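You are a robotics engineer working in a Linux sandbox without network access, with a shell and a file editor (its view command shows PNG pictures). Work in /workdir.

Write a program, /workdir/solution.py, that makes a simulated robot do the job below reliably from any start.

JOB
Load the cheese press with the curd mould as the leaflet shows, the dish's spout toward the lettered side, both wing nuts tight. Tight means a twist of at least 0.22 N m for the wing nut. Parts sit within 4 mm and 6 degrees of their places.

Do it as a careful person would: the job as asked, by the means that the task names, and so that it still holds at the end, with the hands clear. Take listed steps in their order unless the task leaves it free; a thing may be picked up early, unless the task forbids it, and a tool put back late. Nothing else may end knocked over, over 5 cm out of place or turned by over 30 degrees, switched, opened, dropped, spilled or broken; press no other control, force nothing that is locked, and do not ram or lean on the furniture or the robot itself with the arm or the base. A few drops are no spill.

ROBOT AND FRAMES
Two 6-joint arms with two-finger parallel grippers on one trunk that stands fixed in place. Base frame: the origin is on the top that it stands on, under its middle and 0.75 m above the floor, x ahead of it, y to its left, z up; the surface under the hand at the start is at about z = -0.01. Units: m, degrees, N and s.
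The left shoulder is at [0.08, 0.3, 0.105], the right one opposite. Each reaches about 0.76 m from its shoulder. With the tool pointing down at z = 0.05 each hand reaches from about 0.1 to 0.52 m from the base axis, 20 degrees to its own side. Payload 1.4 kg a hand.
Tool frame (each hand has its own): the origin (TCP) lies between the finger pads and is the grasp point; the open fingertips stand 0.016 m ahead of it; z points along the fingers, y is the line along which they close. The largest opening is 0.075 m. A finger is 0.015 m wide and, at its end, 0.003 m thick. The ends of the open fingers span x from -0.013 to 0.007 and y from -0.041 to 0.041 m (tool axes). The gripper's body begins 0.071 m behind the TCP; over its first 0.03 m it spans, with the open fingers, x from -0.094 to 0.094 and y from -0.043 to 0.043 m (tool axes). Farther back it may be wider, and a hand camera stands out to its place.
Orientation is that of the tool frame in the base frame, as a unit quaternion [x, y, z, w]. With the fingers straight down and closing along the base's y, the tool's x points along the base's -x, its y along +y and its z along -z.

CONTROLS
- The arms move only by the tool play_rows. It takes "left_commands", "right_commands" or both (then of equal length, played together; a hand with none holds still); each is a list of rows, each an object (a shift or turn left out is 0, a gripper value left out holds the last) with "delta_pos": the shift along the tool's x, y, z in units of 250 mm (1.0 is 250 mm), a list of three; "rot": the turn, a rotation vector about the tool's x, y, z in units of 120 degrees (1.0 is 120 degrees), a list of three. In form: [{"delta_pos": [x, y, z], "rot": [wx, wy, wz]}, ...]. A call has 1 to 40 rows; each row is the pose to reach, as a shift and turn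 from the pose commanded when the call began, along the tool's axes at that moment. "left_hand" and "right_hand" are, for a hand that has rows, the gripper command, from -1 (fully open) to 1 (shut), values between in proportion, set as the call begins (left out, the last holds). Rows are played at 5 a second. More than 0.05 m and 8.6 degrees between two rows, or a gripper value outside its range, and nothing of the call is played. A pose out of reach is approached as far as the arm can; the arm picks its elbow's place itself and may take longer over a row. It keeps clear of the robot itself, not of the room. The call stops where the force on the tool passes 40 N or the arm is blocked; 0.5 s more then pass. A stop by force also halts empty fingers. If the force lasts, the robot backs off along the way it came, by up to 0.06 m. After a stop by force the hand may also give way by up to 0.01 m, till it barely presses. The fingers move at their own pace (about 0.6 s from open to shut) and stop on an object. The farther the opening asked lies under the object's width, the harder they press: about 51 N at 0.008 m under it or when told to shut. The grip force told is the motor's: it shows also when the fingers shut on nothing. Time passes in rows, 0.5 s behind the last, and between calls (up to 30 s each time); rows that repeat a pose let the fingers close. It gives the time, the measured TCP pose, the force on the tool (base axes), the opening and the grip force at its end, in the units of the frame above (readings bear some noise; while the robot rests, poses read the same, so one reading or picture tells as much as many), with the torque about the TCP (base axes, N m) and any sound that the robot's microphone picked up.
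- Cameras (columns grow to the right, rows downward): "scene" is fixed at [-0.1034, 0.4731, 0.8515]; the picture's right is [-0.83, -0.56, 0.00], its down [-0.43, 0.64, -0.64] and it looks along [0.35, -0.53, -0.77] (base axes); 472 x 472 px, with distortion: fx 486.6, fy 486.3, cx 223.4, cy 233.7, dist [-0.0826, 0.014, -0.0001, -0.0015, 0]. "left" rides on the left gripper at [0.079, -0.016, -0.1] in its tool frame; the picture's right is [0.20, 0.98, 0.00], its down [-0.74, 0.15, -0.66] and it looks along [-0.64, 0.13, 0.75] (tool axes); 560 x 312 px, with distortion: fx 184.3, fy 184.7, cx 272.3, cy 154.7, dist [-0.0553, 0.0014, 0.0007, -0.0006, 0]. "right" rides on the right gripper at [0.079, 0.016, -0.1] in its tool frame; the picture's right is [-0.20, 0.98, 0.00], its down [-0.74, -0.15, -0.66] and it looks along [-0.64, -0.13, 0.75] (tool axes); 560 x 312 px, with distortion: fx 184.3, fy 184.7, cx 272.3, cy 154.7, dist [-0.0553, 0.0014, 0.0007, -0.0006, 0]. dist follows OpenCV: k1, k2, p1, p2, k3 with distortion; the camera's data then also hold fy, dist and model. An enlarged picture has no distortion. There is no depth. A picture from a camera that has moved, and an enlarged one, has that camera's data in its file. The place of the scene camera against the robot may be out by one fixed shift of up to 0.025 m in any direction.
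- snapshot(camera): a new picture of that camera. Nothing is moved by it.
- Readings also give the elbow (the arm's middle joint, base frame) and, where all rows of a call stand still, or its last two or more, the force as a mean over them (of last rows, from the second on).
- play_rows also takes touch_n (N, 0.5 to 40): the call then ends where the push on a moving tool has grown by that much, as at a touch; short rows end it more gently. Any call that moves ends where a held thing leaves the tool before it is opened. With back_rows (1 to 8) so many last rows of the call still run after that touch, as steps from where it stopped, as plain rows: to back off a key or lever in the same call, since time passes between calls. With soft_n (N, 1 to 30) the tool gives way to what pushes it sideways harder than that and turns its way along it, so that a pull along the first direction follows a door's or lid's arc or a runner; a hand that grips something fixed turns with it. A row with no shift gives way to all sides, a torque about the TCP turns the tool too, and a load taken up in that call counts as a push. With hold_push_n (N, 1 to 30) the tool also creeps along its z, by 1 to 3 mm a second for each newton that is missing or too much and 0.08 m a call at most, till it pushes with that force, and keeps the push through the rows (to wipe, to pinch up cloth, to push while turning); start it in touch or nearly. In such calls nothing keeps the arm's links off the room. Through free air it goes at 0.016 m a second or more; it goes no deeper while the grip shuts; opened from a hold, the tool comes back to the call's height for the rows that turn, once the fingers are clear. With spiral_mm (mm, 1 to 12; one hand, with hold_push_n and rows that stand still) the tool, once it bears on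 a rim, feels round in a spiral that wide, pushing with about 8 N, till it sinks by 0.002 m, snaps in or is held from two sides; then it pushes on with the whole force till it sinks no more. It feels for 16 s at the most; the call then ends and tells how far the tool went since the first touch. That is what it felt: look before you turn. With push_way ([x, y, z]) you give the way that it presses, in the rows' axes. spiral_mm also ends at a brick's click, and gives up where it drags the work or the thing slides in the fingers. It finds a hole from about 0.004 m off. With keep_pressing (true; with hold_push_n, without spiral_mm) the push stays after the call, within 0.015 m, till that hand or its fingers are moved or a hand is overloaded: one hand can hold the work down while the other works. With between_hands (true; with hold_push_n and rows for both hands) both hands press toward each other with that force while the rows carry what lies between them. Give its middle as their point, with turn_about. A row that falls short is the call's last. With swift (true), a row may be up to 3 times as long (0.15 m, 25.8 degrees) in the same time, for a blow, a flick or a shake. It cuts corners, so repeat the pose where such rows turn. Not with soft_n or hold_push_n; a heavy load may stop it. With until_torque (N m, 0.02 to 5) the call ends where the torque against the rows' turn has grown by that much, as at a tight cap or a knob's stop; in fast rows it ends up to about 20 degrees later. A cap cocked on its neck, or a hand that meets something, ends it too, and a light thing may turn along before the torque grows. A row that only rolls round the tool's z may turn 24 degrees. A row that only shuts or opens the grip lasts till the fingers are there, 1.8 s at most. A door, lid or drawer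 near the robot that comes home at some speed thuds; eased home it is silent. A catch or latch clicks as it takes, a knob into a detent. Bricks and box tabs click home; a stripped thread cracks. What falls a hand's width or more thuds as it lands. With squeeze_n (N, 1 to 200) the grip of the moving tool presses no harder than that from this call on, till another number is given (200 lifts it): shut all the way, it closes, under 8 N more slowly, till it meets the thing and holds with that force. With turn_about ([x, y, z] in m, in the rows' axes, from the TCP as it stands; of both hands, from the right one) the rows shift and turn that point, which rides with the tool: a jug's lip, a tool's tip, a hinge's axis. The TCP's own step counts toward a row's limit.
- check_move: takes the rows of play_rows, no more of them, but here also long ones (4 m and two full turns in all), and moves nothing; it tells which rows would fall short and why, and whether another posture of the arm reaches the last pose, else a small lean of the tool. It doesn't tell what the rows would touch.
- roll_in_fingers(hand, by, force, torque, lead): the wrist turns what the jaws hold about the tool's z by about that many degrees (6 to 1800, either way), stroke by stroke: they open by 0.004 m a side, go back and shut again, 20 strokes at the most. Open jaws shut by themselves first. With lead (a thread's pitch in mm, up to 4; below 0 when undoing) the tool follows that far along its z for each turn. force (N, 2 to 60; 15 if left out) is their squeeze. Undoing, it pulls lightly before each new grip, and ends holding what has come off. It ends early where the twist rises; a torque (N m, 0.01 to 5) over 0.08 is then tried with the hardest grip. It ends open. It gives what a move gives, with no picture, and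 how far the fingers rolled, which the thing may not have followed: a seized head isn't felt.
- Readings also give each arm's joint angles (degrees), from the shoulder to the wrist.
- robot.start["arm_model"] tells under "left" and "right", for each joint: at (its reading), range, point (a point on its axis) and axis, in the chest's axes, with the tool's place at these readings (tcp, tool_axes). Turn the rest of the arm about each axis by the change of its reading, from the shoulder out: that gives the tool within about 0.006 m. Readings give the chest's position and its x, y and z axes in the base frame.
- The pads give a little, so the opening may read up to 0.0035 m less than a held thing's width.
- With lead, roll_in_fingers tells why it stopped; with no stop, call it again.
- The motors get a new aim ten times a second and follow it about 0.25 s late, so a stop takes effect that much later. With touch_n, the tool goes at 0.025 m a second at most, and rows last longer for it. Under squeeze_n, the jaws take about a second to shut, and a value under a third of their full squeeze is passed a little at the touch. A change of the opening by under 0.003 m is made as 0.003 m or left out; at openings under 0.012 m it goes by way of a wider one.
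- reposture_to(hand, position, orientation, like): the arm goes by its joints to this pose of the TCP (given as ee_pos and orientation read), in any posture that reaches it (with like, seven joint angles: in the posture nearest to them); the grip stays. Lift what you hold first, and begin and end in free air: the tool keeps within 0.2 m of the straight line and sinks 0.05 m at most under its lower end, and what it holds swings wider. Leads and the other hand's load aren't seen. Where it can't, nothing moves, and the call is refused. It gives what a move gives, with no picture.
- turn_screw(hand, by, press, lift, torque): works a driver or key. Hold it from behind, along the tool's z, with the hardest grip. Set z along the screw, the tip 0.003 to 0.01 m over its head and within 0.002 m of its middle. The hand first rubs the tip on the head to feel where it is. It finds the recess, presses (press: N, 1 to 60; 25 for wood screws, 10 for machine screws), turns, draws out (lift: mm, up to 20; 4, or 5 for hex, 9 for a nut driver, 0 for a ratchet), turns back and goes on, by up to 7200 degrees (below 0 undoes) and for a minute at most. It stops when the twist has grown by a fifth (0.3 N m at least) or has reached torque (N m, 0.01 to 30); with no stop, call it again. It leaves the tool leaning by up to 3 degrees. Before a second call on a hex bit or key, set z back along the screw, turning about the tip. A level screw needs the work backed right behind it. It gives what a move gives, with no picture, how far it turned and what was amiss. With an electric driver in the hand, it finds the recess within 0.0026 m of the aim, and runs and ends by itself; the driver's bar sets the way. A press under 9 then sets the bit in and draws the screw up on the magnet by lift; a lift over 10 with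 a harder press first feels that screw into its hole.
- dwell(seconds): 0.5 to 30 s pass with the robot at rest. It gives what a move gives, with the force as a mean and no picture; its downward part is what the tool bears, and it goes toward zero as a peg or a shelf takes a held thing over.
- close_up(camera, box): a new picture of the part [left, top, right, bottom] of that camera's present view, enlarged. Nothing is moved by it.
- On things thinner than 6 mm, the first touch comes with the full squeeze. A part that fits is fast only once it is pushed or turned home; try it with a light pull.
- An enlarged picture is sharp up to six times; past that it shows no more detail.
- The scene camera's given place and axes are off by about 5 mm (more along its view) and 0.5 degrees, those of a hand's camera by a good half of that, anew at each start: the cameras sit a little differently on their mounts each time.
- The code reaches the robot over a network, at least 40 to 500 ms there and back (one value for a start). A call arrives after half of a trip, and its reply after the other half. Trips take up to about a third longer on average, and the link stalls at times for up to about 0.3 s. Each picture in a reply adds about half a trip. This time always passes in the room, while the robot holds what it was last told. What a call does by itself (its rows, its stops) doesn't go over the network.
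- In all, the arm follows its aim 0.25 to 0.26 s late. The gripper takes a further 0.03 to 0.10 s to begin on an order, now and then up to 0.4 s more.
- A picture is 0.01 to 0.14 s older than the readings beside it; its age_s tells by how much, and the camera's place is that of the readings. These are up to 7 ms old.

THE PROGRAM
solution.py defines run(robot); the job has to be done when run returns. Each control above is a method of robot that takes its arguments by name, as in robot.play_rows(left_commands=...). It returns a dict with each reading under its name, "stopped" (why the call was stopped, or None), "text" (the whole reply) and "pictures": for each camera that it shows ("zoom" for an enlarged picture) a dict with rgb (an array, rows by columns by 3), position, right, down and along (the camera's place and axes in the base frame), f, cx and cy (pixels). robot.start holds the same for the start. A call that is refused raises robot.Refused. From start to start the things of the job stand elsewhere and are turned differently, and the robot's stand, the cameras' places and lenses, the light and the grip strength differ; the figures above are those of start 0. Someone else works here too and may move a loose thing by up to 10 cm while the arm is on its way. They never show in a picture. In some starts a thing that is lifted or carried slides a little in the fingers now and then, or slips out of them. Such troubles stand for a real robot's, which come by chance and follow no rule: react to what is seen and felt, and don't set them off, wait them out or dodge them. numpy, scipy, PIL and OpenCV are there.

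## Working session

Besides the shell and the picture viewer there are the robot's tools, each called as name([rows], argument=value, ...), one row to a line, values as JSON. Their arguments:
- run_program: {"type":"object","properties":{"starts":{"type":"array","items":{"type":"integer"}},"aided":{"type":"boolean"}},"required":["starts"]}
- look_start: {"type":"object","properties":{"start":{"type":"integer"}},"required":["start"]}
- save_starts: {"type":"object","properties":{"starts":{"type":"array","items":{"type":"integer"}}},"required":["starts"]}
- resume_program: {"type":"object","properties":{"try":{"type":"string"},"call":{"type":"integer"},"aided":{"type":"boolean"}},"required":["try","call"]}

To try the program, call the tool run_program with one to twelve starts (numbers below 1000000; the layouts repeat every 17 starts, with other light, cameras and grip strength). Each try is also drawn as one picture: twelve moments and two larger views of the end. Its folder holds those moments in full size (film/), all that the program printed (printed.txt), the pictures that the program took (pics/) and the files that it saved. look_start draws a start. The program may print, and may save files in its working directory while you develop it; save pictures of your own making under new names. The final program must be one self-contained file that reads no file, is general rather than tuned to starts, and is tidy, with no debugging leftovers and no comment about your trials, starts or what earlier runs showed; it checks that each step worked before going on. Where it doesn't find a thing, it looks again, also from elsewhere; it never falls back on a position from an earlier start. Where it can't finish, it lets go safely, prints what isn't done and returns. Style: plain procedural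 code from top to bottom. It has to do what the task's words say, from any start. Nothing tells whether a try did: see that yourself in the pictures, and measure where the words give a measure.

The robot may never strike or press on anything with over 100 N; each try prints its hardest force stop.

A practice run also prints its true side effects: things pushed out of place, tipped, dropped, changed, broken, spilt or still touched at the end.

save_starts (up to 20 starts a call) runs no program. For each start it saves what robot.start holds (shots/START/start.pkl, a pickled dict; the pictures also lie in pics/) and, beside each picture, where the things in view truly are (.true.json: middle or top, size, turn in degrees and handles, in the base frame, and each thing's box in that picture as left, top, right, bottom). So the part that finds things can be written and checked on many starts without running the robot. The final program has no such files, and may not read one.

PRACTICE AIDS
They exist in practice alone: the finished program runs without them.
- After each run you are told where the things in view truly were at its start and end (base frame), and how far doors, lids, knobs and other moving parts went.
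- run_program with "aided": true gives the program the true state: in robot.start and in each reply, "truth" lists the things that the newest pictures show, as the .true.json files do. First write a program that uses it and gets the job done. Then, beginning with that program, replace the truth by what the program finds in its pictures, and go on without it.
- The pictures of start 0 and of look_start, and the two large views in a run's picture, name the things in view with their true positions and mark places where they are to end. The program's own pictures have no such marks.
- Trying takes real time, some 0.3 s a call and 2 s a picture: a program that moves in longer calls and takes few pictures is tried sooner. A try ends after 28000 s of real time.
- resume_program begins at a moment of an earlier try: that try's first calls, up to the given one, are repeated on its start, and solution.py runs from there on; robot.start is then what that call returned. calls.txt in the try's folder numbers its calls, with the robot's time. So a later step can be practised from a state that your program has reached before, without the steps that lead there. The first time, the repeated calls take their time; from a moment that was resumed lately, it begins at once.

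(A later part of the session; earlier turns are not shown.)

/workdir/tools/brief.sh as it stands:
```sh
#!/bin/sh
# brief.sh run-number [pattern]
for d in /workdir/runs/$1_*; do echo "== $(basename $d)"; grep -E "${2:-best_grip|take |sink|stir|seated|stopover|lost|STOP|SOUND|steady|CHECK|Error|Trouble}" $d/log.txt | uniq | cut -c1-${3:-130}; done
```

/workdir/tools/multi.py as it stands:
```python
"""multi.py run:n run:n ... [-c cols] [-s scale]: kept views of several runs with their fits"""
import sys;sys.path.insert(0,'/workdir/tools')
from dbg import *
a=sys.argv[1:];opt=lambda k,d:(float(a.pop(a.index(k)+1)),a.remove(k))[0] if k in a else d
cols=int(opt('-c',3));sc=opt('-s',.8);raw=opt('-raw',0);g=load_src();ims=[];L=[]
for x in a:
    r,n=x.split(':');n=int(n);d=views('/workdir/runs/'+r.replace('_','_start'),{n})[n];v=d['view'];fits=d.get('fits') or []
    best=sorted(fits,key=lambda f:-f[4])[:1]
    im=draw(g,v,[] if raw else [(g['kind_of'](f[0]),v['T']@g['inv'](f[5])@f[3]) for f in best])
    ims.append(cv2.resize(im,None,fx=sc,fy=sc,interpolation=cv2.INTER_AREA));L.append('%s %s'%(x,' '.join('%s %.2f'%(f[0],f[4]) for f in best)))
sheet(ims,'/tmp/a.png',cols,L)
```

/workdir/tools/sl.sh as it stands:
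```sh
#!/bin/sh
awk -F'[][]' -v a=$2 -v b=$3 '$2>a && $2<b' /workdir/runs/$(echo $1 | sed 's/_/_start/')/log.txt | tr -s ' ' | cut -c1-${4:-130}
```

run_program(starts=[69,80,83,84,85,86,87,88,89,90,91,92], aided=true)

```text
start 69: the program ran to its end; ended at 2428 s after 1057 calls; force stops 0; side effects: none; picture: runs/047_start69/film.png
truly, at the start (base frame, m): whey dish middle [0.192, 0.458, 0.009], turned 132.0 degrees; curd mould middle [0.208, 0.275, 0.039], turned 108.0 degrees; follower plate middle [0.412, 0.059, 0.013], turned 13.0 degrees; pressure block middle [0.138, -0.126, 0.024], turned -136.0 degrees; press bar middle [0.431, -0.197, 0.008], turned 6.0 degrees; wing nut middle [0.443, 0.232, 0.011], turned -82.0 degrees; wing nut middle [0.606, -0.011, 0.011], turned -149.0 degrees; cheese press leaflet middle [0.653, 0.266, 0.132], turned -97.0 degrees
truly, at the end (base frame, m): whey dish middle [0.315, 0.251, 0.037], turned -93.0 degrees; curd mould middle [0.328, 0.25, 0.07], turned 9.0 degrees; pressure block middle [0.329, 0.252, 0.117], turned -69.0 degrees; press bar middle [0.331, 0.251, 0.151], turned -94.0 degrees; wing nut middle [0.337, 0.345, 0.171], turned -50.0 degrees
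Stopped, because the second nut is nowhere to be seen. Not done: placing the second nut, tightening the nuts.

start 80: the program ran to its end; ended at 1964 s after 740 calls; force stops 0; side effects: none; picture: runs/047_start80/film.png
truly, at the start (base frame, m): whey dish middle [0.257, 0.326, 0.005], turned -132.0 degrees; curd mould middle [0.432, 0.342, 0.035], turned -54.0 degrees; follower plate middle [0.221, -0.193, 0.009], turned 62.0 degrees; pressure block middle [0.469, -0.024, 0.02], turned -56.0 degrees; press bar middle [0.263, -0.34, 0.004], turned 14.0 degrees; wing nut middle [0.383, -0.253, 0.006], turned 179.0 degrees; cheese press leaflet middle [0.641, 0.103, 0.127], turned -94.0 degrees
truly, at the end (base frame, m): whey dish middle [0.28, 0.056, 0.033], turned -91.0 degrees; curd mould middle [0.296, 0.055, 0.066], turned -98.0 degrees; follower plate middle [0.295, 0.055, 0.094], turned 142.0 degrees; pressure block middle [0.295, 0.055, 0.113], turned -47.0 degrees; press bar middle [0.295, 0.054, 0.147], turned 89.0 degrees; wing nut middle [0.296, 0.15, 0.167], turned 122.0 degrees; wing nut middle [0.294, -0.04, 0.167], turned 65.0 degrees

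start 83: the program ran to its end; ended at 1940 s after 656 calls; force stops 0; side effects: none; picture: runs/047_start83/film.png
truly, at the start (base frame, m): whey dish middle [0.283, 0.343, 0.004], turned -28.0 degrees; curd mould middle [0.448, 0.205, 0.034], turned -88.0 degrees; follower plate middle [0.473, -0.035, 0.008], turned -94.0 degrees; pressure block middle [0.174, -0.14, 0.019], turned -104.0 degrees; press bar middle [0.479, -0.296, 0.003], turned 93.0 degrees; wing nut middle [0.46, 0.102, 0.005], turned -112.0 degrees; wing nut middle [0.269, -0.125, 0.005], turned 44.0 degrees; cheese press leaflet middle [0.692, 0.096, 0.127], turned -90.0 degrees
truly, at the end (base frame, m): whey dish middle [0.312, 0.07, 0.032], turned -91.0 degrees; curd mould middle [0.327, 0.07, 0.065], turned -142.0 degrees; follower plate middle [0.326, 0.07, 0.093], turned -35.0 degrees; pressure block middle [0.326, 0.07, 0.112], turned -93.0 degrees; press bar middle [0.325, 0.07, 0.146], turned -91.0 degrees; wing nut middle [0.327, 0.165, 0.166], turned -74.0 degrees; wing nut middle [0.325, -0.025, 0.166], turned -160.0 degrees

start 84: the program ran to its end; ended at 1779 s after 587 calls; force stops 0; side effects: none; picture: runs/047_start84/film.png
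truly, at the start (base frame, m): whey dish middle [0.235, 0.25, 0.007], turned 158.0 degrees; curd mould middle [0.464, 0.056, 0.037], turned 36.0 degrees; follower plate middle [0.442, -0.161, 0.011], turned 12.0 degrees; pressure block middle [0.135, 0.031, 0.022], turned 27.0 degrees; press bar middle [0.249, -0.243, 0.006], turned 167.0 degrees; wing nut middle [0.211, -0.008, 0.009], turned -73.0 degrees; cheese press leaflet middle [0.662, 0.053, 0.13], turned -87.0 degrees
truly, at the end (base frame, m): whey dish middle [0.288, 0.032, 0.035], turned -89.0 degrees; curd mould middle [0.304, 0.033, 0.068], turned 35.0 degrees; follower plate middle [0.303, 0.034, 0.096], turned 34.0 degrees; pressure block middle [0.303, 0.034, 0.115], turned 18.0 degrees; press bar middle [0.301, 0.034, 0.149], turned -88.0 degrees; wing nut middle [0.305, -0.062, 0.17], turned -100.0 degrees; wing nut middle [0.3, 0.128, 0.169], turned -26.0 degrees

start 85: the program ran to its end; ended at 1669 s after 621 calls; force stops 0; side effects: none; picture: runs/047_start85/film.png
truly, at the start (base frame, m): whey dish middle [0.312, 0.274, 0.0], turned -94.0 degrees; curd mould middle [0.341, 0.089, 0.03], turned -20.0 degrees; follower plate middle [0.294, -0.221, 0.004], turned -179.0 degrees; pressure block middle [0.182, -0.227, 0.015], turned 88.0 degrees; press bar middle [0.294, -0.397, -0.001], turned -66.0 degrees; wing nut middle [0.372, -0.166, 0.002], turned 91.0 degrees; wing nut middle [0.414, -0.288, 0.002], turned 56.0 degrees; cheese press leaflet middle [0.563, -0.078, 0.123], turned -85.0 degrees
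truly, at the end (base frame, m): whey dish middle [0.207, 0.009, 0.028], turned -89.0 degrees; curd mould middle [0.222, 0.009, 0.061], turned -21.0 degrees; follower plate middle [0.222, 0.01, 0.089], turned -39.0 degrees; pressure block middle [0.221, 0.009, 0.108], turned -71.0 degrees; press bar middle [0.22, 0.009, 0.142], turned 90.0 degrees; wing nut middle [0.222, -0.085, 0.163], turned -157.0 degrees; wing nut middle [0.22, 0.105, 0.163], turned -117.0 degrees

start 86: the program ran to its end; ended at 1730 s after 643 calls; force stops 0; side effects: none; picture: runs/047_start86/film.png
truly, at the start (base frame, m): whey dish middle [0.192, 0.458, 0.009], turned 132.0 degrees; curd mould middle [0.208, 0.275, 0.039], turned 108.0 degrees; follower plate middle [0.412, 0.059, 0.013], turned 13.0 degrees; pressure block middle [0.138, -0.126, 0.024], turned -136.0 degrees; press bar middle [0.431, -0.197, 0.008], turned 6.0 degrees; wing nut middle [0.443, 0.232, 0.011], turned -82.0 degrees; wing nut middle [0.606, -0.011, 0.011], turned -149.0 degrees; cheese press leaflet middle [0.653, 0.266, 0.132], turned -97.0 degrees
truly, at the end (base frame, m): whey dish middle [0.314, 0.252, 0.037], turned -94.0 degrees; curd mould middle [0.33, 0.251, 0.07], turned 107.0 degrees; follower plate middle [0.33, 0.251, 0.098], turned 32.0 degrees; pressure block middle [0.329, 0.25, 0.117], turned -102.0 degrees; press bar middle [0.329, 0.252, 0.151], turned -94.0 degrees; wing nut middle [0.337, 0.345, 0.171], turned -31.0 degrees; wing nut middle [0.322, 0.156, 0.172], turned 62.0 degrees

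start 87: the program ran to its end; ended at 1601 s after 582 calls; force stops 0; side effects: none; picture: runs/047_start87/film.png
truly, at the start (base frame, m): whey dish middle [0.216, 0.334, 0.005], turned 38.0 degrees; curd mould middle [0.416, 0.234, 0.035], turned 81.0 degrees; follower plate middle [0.491, -0.1, 0.009], turned 47.0 degrees; pressure block middle [0.347, -0.135, 0.02], turned -6.0 degrees; press bar middle [0.178, -0.189, 0.004], turned -65.0 degrees; wing nut middle [0.212, 0.042, 0.007], turned -51.0 degrees; wing nut middle [0.286, -0.21, 0.007], turned -45.0 degrees; cheese press leaflet middle [0.605, 0.216, 0.128], turned -78.0 degrees
truly, at the end (base frame, m): whey dish middle [0.297, 0.091, 0.033], turned -83.0 degrees; curd mould middle [0.313, 0.094, 0.066], turned 46.0 degrees; follower plate middle [0.313, 0.095, 0.094], turned 44.0 degrees; pressure block middle [0.313, 0.095, 0.113], turned -10.0 degrees; press bar middle [0.312, 0.093, 0.147], turned -84.0 degrees; wing nut middle [0.301, 0.188, 0.167], turned -3.0 degrees; wing nut middle [0.322, -0.001, 0.167], turned -159.0 degrees

start 88: the program ran to its end; ended at 1628 s after 693 calls; force stops 0; side effects: none; picture: runs/047_start88/film.png
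truly, at the start (base frame, m): whey dish middle [0.345, 0.063, 0.008], turned -79.0 degrees; curd mould middle [0.397, -0.259, 0.038], turned -1.0 degrees; follower plate middle [0.423, -0.554, 0.012], turned -107.0 degrees; pressure block middle [0.381, -0.451, 0.023], turned 60.0 degrees; press bar middle [0.029, -0.546, 0.007], turned -89.0 degrees; wing nut middle [0.367, -0.7, 0.01], turned 50.0 degrees; wing nut middle [0.182, -0.682, 0.01], turned 103.0 degrees
truly, at the end (base frame, m): whey dish middle [0.256, -0.288, 0.036], turned -90.0 degrees; curd mould middle [0.27, -0.288, 0.069], turned 58.0 degrees; follower plate middle [0.269, -0.287, 0.097], turned -103.0 degrees; pressure block middle [0.269, -0.286, 0.116], turned 80.0 degrees; press bar middle [0.269, -0.287, 0.15], turned -90.0 degrees; wing nut middle [0.27, -0.382, 0.171], turned -18.0 degrees; wing nut middle [0.269, -0.192, 0.171], turned -174.0 degrees

start 89: the program ran to its end; ended at 1941 s after 816 calls; force stops 0; side effects: none; picture: runs/047_start89/film.png
truly, at the start (base frame, m): whey dish middle [0.278, 0.055, 0.007], turned -131.0 degrees; curd mould middle [0.167, -0.159, 0.037], turned -108.0 degrees; follower plate middle [0.471, -0.394, 0.011], turned 101.0 degrees; pressure block middle [0.163, -0.571, 0.022], turned 123.0 degrees; press bar middle [0.224, -0.468, 0.006], turned -5.0 degrees; wing nut middle [0.429, -0.191, 0.009], turned 112.0 degrees; wing nut middle [0.434, -0.576, 0.009], turned 146.0 degrees
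truly, at the end (base frame, m): whey dish middle [0.314, -0.253, 0.035], turned -84.0 degrees; curd mould middle [0.329, -0.251, 0.068], turned -161.0 degrees; follower plate middle [0.328, -0.251, 0.096], turned 86.0 degrees; pressure block middle [0.328, -0.251, 0.115], turned -140.0 degrees; press bar middle [0.328, -0.252, 0.149], turned -84.0 degrees; wing nut middle [0.317, -0.157, 0.17], turned 150.0 degrees; wing nut middle [0.338, -0.346, 0.17], turned -20.0 degrees

start 90: the program ran to its end; ended at 1673 s after 678 calls; force stops 0; side effects: none; picture: runs/047_start90/film.png
truly, at the start (base frame, m): whey dish middle [0.176, 0.524, 0.005], turned 10.0 degrees; curd mould middle [0.41, 0.303, 0.035], turned 160.0 degrees; follower plate middle [0.041, 0.109, 0.009], turned 34.0 degrees; pressure block middle [0.203, 0.071, 0.02], turned -91.0 degrees; press bar middle [0.337, -0.072, 0.004], turned 55.0 degrees; wing nut middle [0.348, 0.134, 0.006], turned 21.0 degrees; cheese press leaflet middle [0.611, 0.364, 0.127], turned -90.0 degrees
truly, at the end (base frame, m): whey dish middle [0.263, 0.31, 0.033], turned -96.0 degrees; curd mould middle [0.277, 0.308, 0.066], turned -130.0 degrees; follower plate middle [0.278, 0.308, 0.094], turned 38.0 degrees; pressure block middle [0.279, 0.309, 0.113], turned -27.0 degrees; press bar middle [0.278, 0.308, 0.146], turned -97.0 degrees; wing nut middle [0.267, 0.214, 0.167], turned 162.0 degrees; wing nut middle [0.29, 0.403, 0.167], turned 154.0 degrees

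start 91: the program ran to its end; ended at 1873 s after 704 calls; force stops 0; side effects: none; picture: runs/047_start91/film.png
truly, at the start (base frame, m): whey dish middle [0.147, -0.069, 0.007], turned -71.0 degrees; curd mould middle [0.38, 0.159, 0.037], turned 143.0 degrees; follower plate middle [0.306, -0.33, 0.011], turned -6.0 degrees; pressure block middle [0.411, -0.24, 0.022], turned -104.0 degrees; press bar middle [0.115, -0.509, 0.006], turned 43.0 degrees; wing nut middle [0.429, -0.129, 0.009], turned -135.0 degrees; wing nut middle [0.155, -0.194, 0.009], turned -38.0 degrees; cheese press leaflet middle [0.643, -0.129, 0.13], turned -103.0 degrees
truly, at the end (base frame, m): curd mould middle [0.302, -0.109, 0.068], turned 139.0 degrees; follower plate middle [0.302, -0.11, 0.096], turned 38.0 degrees; pressure block middle [0.302, -0.111, 0.115], turned -90.0 degrees; press bar middle [0.301, -0.109, 0.149], turned -94.0 degrees; wing nut middle [0.295, -0.205, 0.17], turned 38.0 degrees; wing nut middle [0.309, -0.016, 0.17], turned 138.0 degrees

start 92: the program ran to its end; ended at 1465 s after 572 calls; force stops 0; side effects: none; picture: runs/047_start92/film.png
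truly, at the start (base frame, m): whey dish middle [0.169, 0.162, 0.003], turned 117.0 degrees; curd mould middle [0.147, -0.024, 0.033], turned -171.0 degrees; follower plate middle [0.427, -0.233, 0.007], turned 83.0 degrees; pressure block middle [0.141, -0.406, 0.018], turned 8.0 degrees; press bar middle [0.517, -0.414, 0.002], turned 166.0 degrees; wing nut middle [0.106, -0.16, 0.005], turned -55.0 degrees; wing nut middle [0.174, -0.18, 0.005], turned -103.0 degrees; cheese press leaflet middle [0.629, -0.056, 0.126], turned -85.0 degrees
truly, at the end (base frame, m): whey dish middle [0.294, -0.094, 0.031], turned -86.0 degrees; curd mould middle [0.308, -0.094, 0.064], turned -159.0 degrees; follower plate middle [0.308, -0.095, 0.092], turned 87.0 degrees; pressure block middle [0.309, -0.095, 0.111], turned 143.0 degrees; press bar middle [0.308, -0.093, 0.145], turned -87.0 degrees; wing nut middle [0.313, -0.188, 0.166], turned 112.0 degrees; wing nut middle [0.304, 0.001, 0.166], turned 55.0 degrees
```

```bash
cd /workdir; tools/brief.sh 047 "TROUBLE|STOP .*(limit|left the|blocked)|Error|take .* False|SOUND|forget|shows_seated \w+ False|sink False" 120
```

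```text
== 047_start69
[1395.2]   forget second nut
[1395.2]  take second nut False
[1520.2]  take second nut False
[1528.1]   forget second nut
[1528.1]  take second nut False
[1598.1]  forget second nut
[1598.1] TROUBLE the second nut is out of reach
[2412.6] TROUBLE the second nut is nowhere to be seen
== 047_start80
[ 202.0]   forget mould
[ 202.0]  take mould False
[ 601.6] TROUBLE the bar has slipped
[ 686.2]  sink False lifted 31.7 of 27
[ 788.1]  sink False lifted 18.8 of 27
[ 872.1]  sink False lifted 31.1 of 27
== 047_start83
[ 299.6]   forget follower
[ 299.6]  take follower False
[ 774.5]  sink False lifted 29.9 of 27
== 047_start84
== 047_start85
[  59.4]  take dish False
[ 177.8]   forget mould
[ 177.8]  take mould False
== 047_start86
[ 282.1]    note STOP stopped in row 9 (left hand): the held thing left the tool; the commanded pose is now the measured
[ 284.1] TROUBLE the follower has slipped out
[ 284.1]  forget follower
[ 506.4]   note STOP stopped in row 9 (left hand): the held thing left the tool; the commanded pose is now the measured 
[ 508.3] TROUBLE the block has slipped out
[ 508.3]  forget block
[ 572.3]   note STOP stopped in row 7 (left hand): the held thing left the tool; the commanded pose is now the measured 
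[ 574.2] TROUBLE the block-lying has slipped out
[ 574.2]  forget block-lying
== 047_start87
[  56.8]  take dish False
== 047_start88
[ 356.5]   forget block
[ 356.5]  take block False
[ 590.6]  shows_seated bar False [('press bar', [0.27, -0.286, 0.15], 91.0)]
[ 731.5]    note STOP stopped in row 9 (right hand): the held thing left the tool; the commanded pose is now the measure
[ 733.0] TROUBLE the first nut has slipped out
[ 733.0]  forget first nut
[ 817.5]  forget first nut-lying
== 047_start89
[ 601.3]   forget block
[ 601.3]  take block False
[ 616.2]   forget block-lying
[ 616.2]  take block-lying False
[1374.3]  take second nut False
== 047_start90
[1009.4]  take second nut False
[1040.4]  take second nut False
== 047_start91
[ 341.5]   forget mould
[ 341.5]  take mould False
== 047_start92
[ 132.8]  shows_seated dish False [('whey dish', [0.295, -0.094, 0.031], -86.0)]
```

```bash
cd /workdir && tools/sl.sh 047_69 0 130 150 | grep -E "recognise|find_press"; tools/sl.sh 047_69 1360 1640 150 | grep -vE "settle|glide|jaws"
```

```text
[ 20.1] find_press scene True [('press', '[333.3 244.8 0. ] y-3.7 t0.0'), ('leaflet', '[555.5 276.9 0. ] y-5.4 t0.0')]
[ 20.1] recognise scene dish [('dish', '[184.5 437.6 0. ] y42.6 t0.0')]
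[ 20.1] recognise scene mould [('mould', '[215.7 260.8 0. ] y0.0 t0.0')]
[ 20.1] recognise scene follower [('follower', '[424.6 42.4 0. ] y-0.0 t0.0')]
[ 20.1] recognise scene block []
[ 20.1] recognise scene block []
[ 20.1] recognise scene block []
[ 20.1] recognise scene bar []
[ 20.1] recognise scene bar []
[ 20.1] recognise scene bar []
[ 20.1] recognise scene first nut []
[ 20.1] recognise scene first nut []
[ 20.1] recognise scene first nut []
[ 20.1] recognise scene second nut []
[ 20.1] recognise scene second nut []
[ 20.1] recognise scene second nut []
[ 48.3] recognise scene block []
[ 48.3] recognise scene block []
[ 48.3] recognise scene block []
[ 48.3] recognise scene bar []
[ 48.3] recognise scene bar []
[ 48.3] recognise scene bar []
[ 48.3] recognise scene first nut [('first nut', '[452.3 219.1 0. ] y97.9 t0.0')]
[ 48.3] recognise scene second nut []
[ 48.3] recognise scene second nut []
[ 48.3] recognise scene second nut []
[ 48.3] recognise left block []
[ 48.3] recognise left block []
[ 48.3] recognise left block []
[ 48.3] recognise left bar []
[ 48.3] recognise left bar []
[ 48.3] recognise left bar []
[ 48.3] recognise left second nut []
[ 48.3] recognise left second nut []
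[ 48.3] recognise left second nut []
[ 84.4] recognise scene block []
[ 84.4] recognise scene block []
[ 84.4] recognise scene block []
[ 84.4] recognise scene bar []
[ 84.4] recognise scene bar []
[ 84.4] recognise scene bar []
[ 84.4] recognise scene second nut []
[ 84.4] recognise scene second nut []
[ 84.4] recognise scene second nut []
[ 84.4] recognise right block [('block', '[ 142.2 -125.3 0. ] y-1.1 t0.0')]
[ 84.4] recognise right bar [('bar', '[ 431. -211.5 0. ] y-87.2 t0.0')]
[ 84.4] recognise right second nut []
[ 84.4] recognise right second nut []
[ 84.4] recognise right second nut []
[ 109.0] recognise scene second nut []
[ 109.0] recognise scene second nut []
[ 109.0] recognise scene second nut []
[ 109.0] recognise left second nut []
[ 109.0] recognise left second nut []
[ 109.0] recognise left second nut []
[1370.0] twist F[-3. -3. 0.] M[0.07 0.27 0.06] o13.8
[1373.6] fit_part #298 first nut share 0.61 step [ 1.5 -2. 0.3 -0.3 -0.5 -1.9]
[1373.6] observe first nut True [ 0. 95. 161.2] y151.6 t0.0
[1373.6] on_rod True [ 0. 95. 161.2] y151.6 t0.0 [(-32.0, 0, 0.16)]
[1381.9] twist F[-2. -0. -0.] M[-0.27 0.36 0.11] o14.0
[1384.1] fit_part #299 first nut share 0.63 step [-0.1 -1.2 -0.1 -0.2 0. -3.2]
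[1384.1] observe first nut True [ 0. 95. 161.1] y133.6 t0.0
[1384.1] on_rod True [ 0. 95. 161.1] y133.6 t0.0 [(-50.0, 0, 0.16)]
[1385.8] fit_part #300 first nut share 0.62 step [ 0.1 0.1 -0. -0. -0. -0. ]
[1385.8] observe first nut True [ 0. 95. 161.1] y133.6 t0.0
[1385.8] on_rod True [ 0. 95. 161.1] y133.6 t0.0 [(-50.0, 0, 0.16)]
[1387.7] screw_down first nut False at 1972
[1387.7] CHECKPOINT first nut call 599
[1387.7] best_grip second nut 3.7 left b-20 o36
[1389.2] permitted left True
[1395.2] travel left q[ 9. 24. 75. 76. 72. -76.] miss [ 2.7 -2.1 2.3 0. -0.9 0.1]
[1395.2] fit_part #301 second nut share 0.08 step [ 6.8 0.5 2.4 0.1 -1.1 -25.1]
[1395.2] observe second nut False [110.5 -12.3 30. ] y102.9 t0.0
[1395.2] fit_part #302 second nut share 0.15 step [-38.9 9.1 -3.3 0. 1.1 -17.3]
[1395.2] observe second nut False [110.5 -12.3 30. ] y102.9 t0.0
[1395.2] forget second nut
[1395.2] take second nut False
[1404.0] travel left q[ 29. 18. 74. 83. 111. -112.] miss [-1. -0.8 -3.4 -0.3 1.1 0.1]
[1404.0] fit_part #306 second nut share 0.52 step [ 3.6 -5.1 3. -0.8 -0.4 32.3]
[1404.0] fit_part #306 second nut-lying share 0.23 step [ 1.5 -2.1 15.6 -1.2 -1.2 -58.6]
[1404.0] fit_part #306 second nut-upturned share 0.20 step [-0.8 1.2 -9.9 0.3 0.9 11.8]
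[1404.0] recognise left second nut [('second nut', '[611.6 -13.1 0. ] y32.3 t0.0')]
[1404.0] best_grip second nut 7.9 right b-45 o36
[1404.0] stopover second nut 6.5 [150. 0. 0.] y75.0 t0.0
[1429.4] travel left q[-130. 11. 68. 81. 90. 0.] miss [-4.4 0.6 -0.5 -0.1 0.5 0.1]
[1429.4] permitted right True
[1442.0] travel right q[27. 58. 28. 49. 84. -3.] miss [-2.4 4.2 4.1 0.2 -0.4 0.5]
[1442.0] fit_part #307 second nut share 0.65 step [-6.7 -9.1 5.3 0.6 1. -3.4]
[1442.0] observe second nut True [ 293.9 -239.9 -0. ] y34.3 t0.0
[1448.7] fit_part #308 second nut share 0.62 step [ 1.5 -2.1 2.7 0.7 -0.4 -0.3]
[1448.7] observe second nut True [ 294.2 -240.7 0.1] y34.2 t0.1
[1456.7] fit_part #309 second nut share 0.47 step [-0.9 -1.8 -1.9 0. 0.2 -0.1]
[1456.7] observe second nut True [ 294.1 -241.1 -0. ] y34.2 t0.0
[1485.2] fit_part #310 second nut share 0.42 step [-1.5 0.8 0.2 0.2 -0.2 0.2]
[1485.2] observe second nut True [ 293.6 -241.2 0. ] y34.3 t0.0
[1500.1] fit_part #311 second nut share 0.43 step [-0.6 0.1 -0.3 0.1 -0.2 0.1]
[1500.1] observe second nut True [ 293.2 -241.2 -0. ] y34.2 t0.0
[1515.0] fit_part #312 second nut share 0.43 step [ 0.2 0.1 0. 0. -0. 0.1]
[1515.0] observe second nut True [ 293.4 -241.2 0. ] y34.3 t0.0
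[1517.2] shut_on False
[1520.2] take second nut False
[1520.2] best_grip second nut 7.7 right b-40 o42
[1520.2] stopover second nut 7.8 [150. 0. 0.] y75.0 t0.0
[1525.3] permitted right True
[1528.1] travel right q[ 25. 57. 27. 53. 76. -11.] miss [-1. -2.1 12.1 0.8 -1. -0.2]
[1528.1] fit_part #313 second nut share 0.12 step [ 4.3 -3. 2.8 -0.3 -0.6 47.2]
[1528.1] observe second nut False [ 293.4 -241.2 0. ] y34.3 t0.0
[1528.1] fit_part #314 second nut share 0.13 step [27. 26.1 2.9 0.4 -0.5 60.7]
[1528.1] observe second nut False [ 293.4 -241.2 0. ] y34.3 t0.0
[1528.1] forget second nut
[1528.1] take second nut False
[1528.1] fit_part #316 second nut share 0.00 step [0. 0. 0. 0. 0. 0.]
[1528.1] fit_part #316 second nut-lying share 0.00 step [0. 0. 0. 0. 0. 0.]
[1528.1] fit_part #316 second nut-upturned share 0.00 step [0. 0. 0. 0. 0. 0.]
[1528.1] recognise scene second nut []
[1528.1] fit_part #317 second nut share 0.00 step [0. 0. 0. 0. 0. 0.]
[1528.1] fit_part #317 second nut-lying share 0.00 step [0. 0. 0. 0. 0. 0.]
[1528.1] fit_part #317 second nut-upturned share 0.00 step [0. 0. 0. 0. 0. 0.]
[1528.1] recognise scene second nut []
[1528.1] fit_part #318 second nut share 0.00 step [0. 0. 0. 0. 0. 0.]
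[1528.1] fit_part #318 second nut-lying share 0.00 step [0. 0. 0. 0. 0. 0.]
[1528.1] fit_part #318 second nut-upturned share 0.00 step [0. 0. 0. 0. 0. 0.]
[1528.1] recognise scene second nut []
[1546.8] travel right q[-85. -6. 85. 82. 90. 0.] miss [ 0.2 1.9 2.1 0.5 -0.2 0.1]
[1559.3] travel left q[ 5. 26. 77. 61. 54. 111.] miss [-1.5 -0.9 0.3 0.3 -0.2 -0.3]
[1559.3] fit_part #320 second nut share 0.13 step [ 1.3 0.5 0.4 0. -0. 43. ]
[1559.3] fit_part #320 second nut-lying share 0.12 step [-0.4 -1.7 1.1 0. 0. 44.1]
[1559.3] fit_part #320 second nut-upturned share 0.10 step [ 3.7 -0.5 3.7 -0. -0. 77.4]
[1559.3] recognise scene second nut []
[1559.3] fit_part #321 second nut share 0.27 step [-15.6 -5.6 7.3 0. -0.1 94.8]
[1559.3] fit_part #321 second nut-lying share 0.20 step [ 0.1 -0.7 1.2 -0. -0. 59.6]
[1559.3] fit_part #321 second nut-upturned share 0.29 step [ -2.5 -1.1 1.6 0. -0. -37. ]
[1559.3] recognise scene second nut []
[1559.3] fit_part #322 second nut share 0.10 step [ 0.4 0.2 -0.2 0. -0.1 -172.7]
[1559.3] fit_part #322 second nut-lying share 0.15 step [-2.6 -3.1 4.9 -0. -0. 60.2]
[1559.3] fit_part #322 second nut-upturned share 0.25 step [ -3.1 -5. 8.2 0. -0. 133.6]
[1559.3] recognise scene second nut []
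[1559.3] fit_part #324 second nut share 0.11 step [ -1.9 7. -7.7 0. 1.4 -25.1]
[1559.3] fit_part #324 second nut-lying share 0.37 step [29.1 13.1 11.6 5.2 -9.5 65.2]
[1559.3] fit_part #324 second nut-upturned share 0.14 step [-8.3 -1.4 -9.2 0.2 0.8 35.4]
[1559.3] recognise left second nut []
[1559.3] fit_part #325 second nut share 0.06 step [ 0.8 3.7 -1.3 0.8 -0.5 -3.8]
[1559.3] fit_part #325 second nut-lying share 0.18 step [ 23.7 22.5 6.5 -2.3 -2.1 117. ]
[1559.3] fit_part #325 second nut-upturned share 0.11 step [ 2.4 1.5 -0. -0.5 0.6 35. ]
[1559.3] recognise left second nut []
[1559.3] fit_part #326 second nut share 0.30 step [-8.6 13.4 10.5 1.5 -1.8 84.2]
[1559.3] fit_part #326 second nut-lying share 0.20 step [ 10.9 -3.7 3.9 -4.5 5.7 134.5]
[1559.3] fit_part #326 second nut-upturned share 0.29 step [ 5.4 14.4 4.3 0.6 -0.5 17.2]
[1559.3] recognise left second nut []
[1559.3] fit_part #327 second nut share 0.24 step [-4. 0.1 4.7 -0.5 -0.7 92. ]
[1559.3] fit_part #327 second nut-lying share 0.31 step [-18.9 -11.7 0.7 -1.4 3.5 -37.5]
[1559.3] fit_part #327 second nut-upturned share 0.26 step [-5.4 -1. 0.5 -0.1 0.8 -0.4]
[1559.3] recognise left second nut []
[1559.3] fit_part #328 second nut share 0.15 step [-9.8 11.2 -0.4 1.5 1.3 84.5]
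[1559.3] fit_part #328 second nut-lying share 0.12 step [ -1.7 3.8 1.1 0.2 0.6 -11.7]
[1559.3] fit_part #328 second nut-upturned share 0.08 step [ 3.6 9. -1.4 0.6 -1.3 6.5]
[1559.3] recognise left second nut []
[1559.3] fit_part #329 second nut share 0.15 step [ 5.5 16.9 -0.1 1.3 -2.5 -8.2]
[1559.3] fit_part #329 second nut-lying share 0.21 step [ 4.1 8.9 -8.5 0.3 -2.5 30.3]
[1559.3] fit_part #329 second nut-upturned share 0.13 step [16.4 5.6 -5.2 0.4 -2.3 43.6]
[1559.3] recognise left second nut []
[1589.2] travel left q[-130. 11. 68. 81. 90. 0.] miss [ 0.3 0.3 -0.3 -0.1 0.1 0.3]
[1598.1] travel right q[ 1. 47. 51. 81. 48. 94.] miss [-1.6 2.6 3.8 -0.2 -0.2 0.4]
[1598.1] fit_part #331 second nut share 0.00 step [0. 0. 0. 0. 0. 0.]
[1598.1] fit_part #331 second nut-lying share 0.00 step [0. 0. 0. 0. 0. 0.]
[1598.1] fit_part #331 second nut-upturned share 0.00 step [0. 0. 0. 0. 0. 0.]
[1598.1] recognise scene second nut []
[1598.1] fit_part #332 second nut share 0.00 step [0. 0. 0. 0. 0. 0.]
[1598.1] fit_part #332 second nut-lying share 0.00 step [0. 0. 0. 0. 0. 0.]
[1598.1] fit_part #332 second nut-upturned share 0.00 step [0. 0. 0. 0. 0. 0.]
[1598.1] recognise scene second nut []
[1598.1] fit_part #333 second nut share 0.00 step [0. 0. 0. 0. 0. 0.]
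[1598.1] fit_part #333 second nut-lying share 0.00 step [0. 0. 0. 0. 0. 0.]
[1598.1] fit_part #333 second nut-upturned share 0.00 step [0. 0. 0. 0. 0. 0.]
[1598.1] recognise scene second nut []
[1598.1] fit_part #334 second nut share 0.13 step [ 6.3 4.1 1.9 0. -0. 7.6]
[1598.1] fit_part #334 second nut-lying share 0.20 step [-3.2 -4.8 0.8 0. -0. 69. ]
[1598.1] fit_part #334 second nut-upturned share 0.17 step [ -8.4 -5.2 -3.5 -0.2 -0.1 138.4]
[1598.1] recognise scene second nut []
[1598.1] fit_part #336 second nut share 0.66 step [ 8.2 10.3 -9. -0.3 -0.4 74.1]
[1598.1] fit_part #336 second nut-lying share 0.16 step [ 6.8 -2.7 3.8 -0.1 -0.9 -57.8]
[1598.1] fit_part #336 second nut-upturned share 0.18 step [ -0.2 4.2 -11.1 -0.7 -0.2 -16.4]
[1598.1] recognise right second nut [('second nut', '[648.2 24.3 0. ] y74.1 t0.0')]
[1598.1] best_grip second nut 659.5 left b-45 o60
[1598.1] stopover second nut 662.0 [150. 60. 0.] y150.0 t0.0
[1598.1] forget second nut
[1598.1] TROUBLE the second nut is out of reach
[1598.1] fit_part #338 second nut share 0.00 step [0. 0. 0. 0. 0. 0.]
[1598.1] fit_part #338 second nut-lying share 0.00 step [0. 0. 0. 0. 0. 0.]
[1598.1] fit_part #338 second nut-upturned share 0.00 step [0. 0. 0. 0. 0. 0.]
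[1598.1] recognise scene second nut []
[1598.1] fit_part #339 second nut share 0.00 step [0. 0. 0. 0. 0. 0.]
[1598.1] fit_part #339 second nut-lying share 0.00 step [0. 0. 0. 0. 0. 0.]
[1598.1] fit_part #339 second nut-upturned share 0.00 step [0. 0. 0. 0. 0. 0.]
[1598.1] recognise scene second nut []
[1598.1] fit_part #340 second nut share 0.00 step [0. 0. 0. 0. 0. 0.]
[1598.1] fit_part #340 second nut-lying share 0.00 step [0. 0. 0. 0. 0. 0.]
[1598.1] fit_part #340 second nut-upturned share 0.00 step [0. 0. 0. 0. 0. 0.]
[1598.1] recognise scene second nut []
[1598.1] fit_part #341 second nut share 0.14 step [ 6.3 4.1 1.9 0. -0. 7.4]
[1598.1] fit_part #341 second nut-lying share 0.20 step [-3.2 -4.8 0.8 0. -0. 68.8]
[1598.1] fit_part #341 second nut-upturned share 0.17 step [ -8.5 -5.1 -3.5 -0.2 -0.1 137.8]
[1598.1] recognise scene second nut []
[1623.9] travel right q[-85. -6. 85. 82. 90. 0.] miss [ 1.4 -1.8 -1.9 -0.2 -0.2 -0.3]
[1637.8] travel left q[ -0. 37. 60. 72. 53. 104.] miss [-0.1 -1. 1.6 0.2 -0.2 -0.2]
[1637.8] fit_part #343 second nut share 0.53 step [ 11.9 11. -1.9 0.3 0. 125.5]
[1637.8] fit_part #343 second nut-lying share 0.14 step [ 7.3 -0.1 5.6 -0. -0. 113.3]
[1637.8] fit_part #343 second nut-upturned share 0.10 step [ 2.5 -0.8 2.5 -0. 0.1 22.8]
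[1637.8] recognise scene second nut []
[1637.8] fit_part #344 second nut share 0.24 step [4.1 0. 0.5 0. 0. 5. ]
[1637.8] fit_part #344 second nut-lying share 0.18 step [-0. -1.1 1.9 0. -0. 59.9]
[1637.8] fit_part #344 second nut-upturned share 0.29 step [ -2.2 -1.2 1.9 -0. -0.1 141. ]
[1637.8] recognise scene second nut []
[1637.8] fit_part #345 second nut share 0.13 step [ 6.8 3.7 2.7 0. -0. 7.2]
[1637.8] fit_part #345 second nut-lying share 0.18 step [-3.3 -6.3 2.2 -0. 0. 72.8]
[1637.8] fit_part #345 second nut-upturned share 0.17 step [ 0.3 -3.7 3.3 0. -0. 6.9]
[1637.8] recognise scene second nut []
[1637.8] fit_part #347 second nut share 0.11 step [-18.3 17.2 -41.3 5.9 -1.5 118.9]
[1637.8] fit_part #347 second nut-lying share 0.38 step [-23.3 23.9 -51.8 7.4 -0. 48. ]
[1637.8] fit_part #347 second nut-upturned share 0.13 step [ -7.1 -2.4 -14.1 -0. 2. 39.6]
[1637.8] recognise left second nut []
[1637.8] fit_part #348 second nut share 0.00 step [0. 0. 0. 0. 0. 0.]
[1637.8] fit_part #348 second nut-lying share 0.00 step [0. 0. 0. 0. 0. 0.]
[1637.8] fit_part #348 second nut-upturned share 0.00 step [0. 0. 0. 0. 0. 0.]
[1637.8] recognise left second nut []
[1637.8] fit_part #349 second nut share 0.18 step [ -6.4 -13.6 20.3 -3.3 0.8 17.2]
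[1637.8] fit_part #349 second nut-lying share 0.11 step [-14.4 -24.3 23.1 -4.1 2.7 -51.1]
[1637.8] fit_part #349 second nut-upturned share 0.14 step [ -0.5 -9.1 2.8 -0.2 1.2 114.7]
[1637.8] recognise left second nut []
[1637.8] fit_part #350 second nut share 0.25 step [-10. 18.6 3.5 0.5 -0. 7.7]
[1637.8] fit_part #350 second nut-lying share 0.41 step [ 22.3 -1.8 -12.8 6.1 -3.3 85.7]
[1637.8] fit_part #350 second nut-upturned share 0.16 step [ -8.5 18.3 -13.4 3. 0.1 80.1]
[1637.8] recognise left second nut []
[1637.8] fit_part #351 second nut share 0.00 step [0. 0. 0. 0. 0. 0.]
[1637.8] fit_part #351 second nut-lying share 0.00 step [0. 0. 0. 0. 0. 0.]
[1637.8] fit_part #351 second nut-upturned share 0.00 step [0. 0. 0. 0. 0. 0.]
[1637.8] recognise left second nut []
[1637.8] fit_part #352 second nut share 0.18 step [ -3.5 -18.9 11.6 -2. 1.7 17. ]
[1637.8] fit_part #352 second nut-lying share 0.23 step [ 10.2 0.9 -10.8 -2.4 -0.2 87.8]
[1637.8] fit_part #352 second nut-upturned share 0.12 step [ 0.5 -2.2 4.1 -0.1 1.8 -13.8]
[1637.8] recognise left second nut []
```

View /workdir/runs/047_start69/film.png

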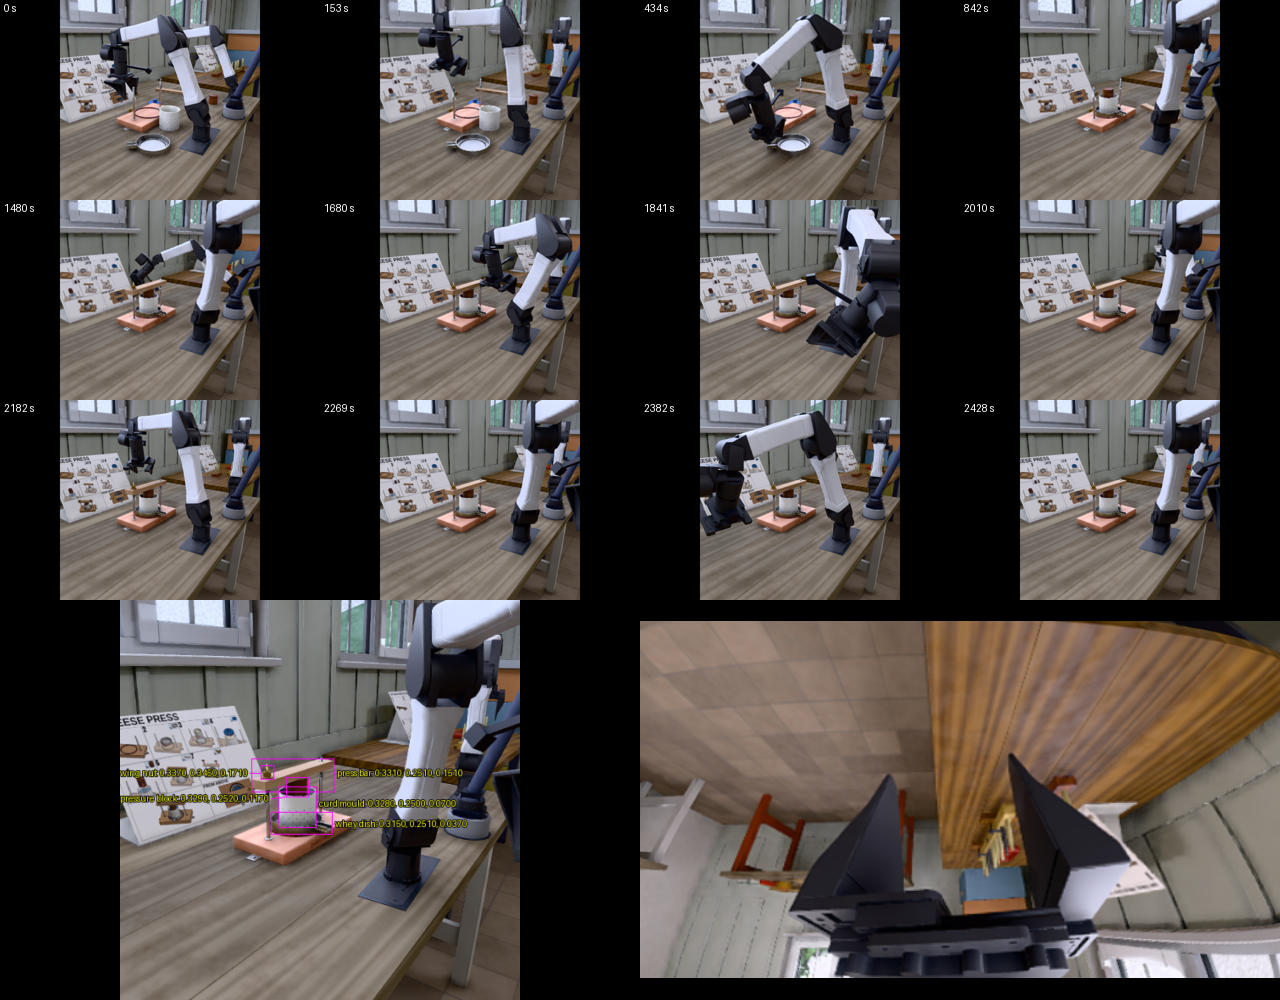

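```bash
cd /workdir && tools/sl.sh 047_69 1441 1521 150 | grep -vE "fit_part"; python3 tools/multi.py 047_69:309 047_69:310 047_69:312 047_69:313 -c 2; grep -n "recognise .* second nut \[(" runs/047_start69/log.txt | head -3 | cut -c1-150; tools/sl.sh 047_86 0 3000 150 | grep -E "best_grip (first|second)|stopover (f|s)"
```

```text
[1442.0] travel right q[27. 58. 28. 49. 84. -3.] miss [-2.4 4.2 4.1 0.2 -0.4 0.5]
[1442.0] observe second nut True [ 293.9 -239.9 -0. ] y34.3 t0.0
[1443.8] glide right True miss [ 1.7 -2. -8.6 -0.3 0.7 -0.3] F[9. 4. 2.]
[1448.7] settle right off 1.8 [ 1.7 0.1 -0.6 0.2 0. -0.1]
[1448.7] observe second nut True [ 294.2 -240.7 0.1] y34.2 t0.1
[1451.9] glide right True miss [-4.7 -0.4 -8.4 -0.5 1.1 0.2] F[ 8. 4. -0.]
[1456.7] settle right off 2.5 [-0.8 1.8 -2.5 -0. 0.1 0.2]
[1456.7] observe second nut True [ 294.1 -241.1 -0. ] y34.2 t0.0
[1458.2] glide right True miss [-0.8 -2.8 -3.1 -0.2 0.3 -0.2] F[7. 4. 1.]
[1467.9] settle right off 0.7 [-0.2 -0.6 -0.7 -0. 0.2 -0. ]
[1469.5] glide right True miss [ 1.1 2.5 13.2 0.3 -1. 0.2] F[2. 1. 2.]
[1470.7] glide right True miss [ 2.9 0.3 11.1 0.6 -1.1 -0.1] F[1. 0. 2.]
[1485.2] settle right off 1.1 [ 0.6 0. 1.5 -0.1 -0.1 -0.1]
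[1485.2] observe second nut True [ 293.6 -241.2 0. ] y34.3 t0.0
[1500.1] settle right off 1.9 [-0.5 -0.4 -3. -0.1 0.2 -0. ]
[1500.1] observe second nut True [ 293.2 -241.2 -0. ] y34.2 t0.0
[1515.0] settle right off 1.4 [-0.8 -0.1 -1.8 -0.1 0.2 0.1]
[1515.0] observe second nut True [ 293.4 -241.2 0. ] y34.3 t0.0
[1517.2] jaws right 0.000 -> 0.0000 42N call 640
[1517.2] shut_on False
[1518.5] jaws right 0.036 -> 0.0361 0N call 641
[1520.2] glide right True miss [-1. -1.3 -4.3 -0.3 0.3 -0. ] F[-1. 0. -2.]
[1520.2] take second nut False
[1520.2] best_grip second nut 7.7 right b-40 o42
[1520.2] stopover second nut 7.8 [150. 0. 0.] y75.0 t0.0
476:[ 367.5] recognise left second nut [('second nut', '[442.8 225.4  30. ] y99.2 t0.0')]
1095:[1404.0]  recognise left second nut [('second nut', '[611.6 -13.1   0. ] y32.3 t0.0')]
1215:[1598.1]  recognise right second nut [('second nut', '[648.2  24.3   0. ] y74.1 t0.0')]
[ 859.4] best_grip first nut 4.3 left b-20 o36
[ 859.4] best_grip second nut 8.1 right b-45 o36
[ 859.4] best_grip first nut 70.1 left b-45 o60
[ 859.4] best_grip second nut 4.1 left b-20 o36
[ 859.4] best_grip first nut 4.3 left b-20 o36
[1188.0] best_grip second nut 8.1 right b-45 o36
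[1188.0] stopover second nut 6.7 [210. 0. 0.] y90.0 t0.0
```

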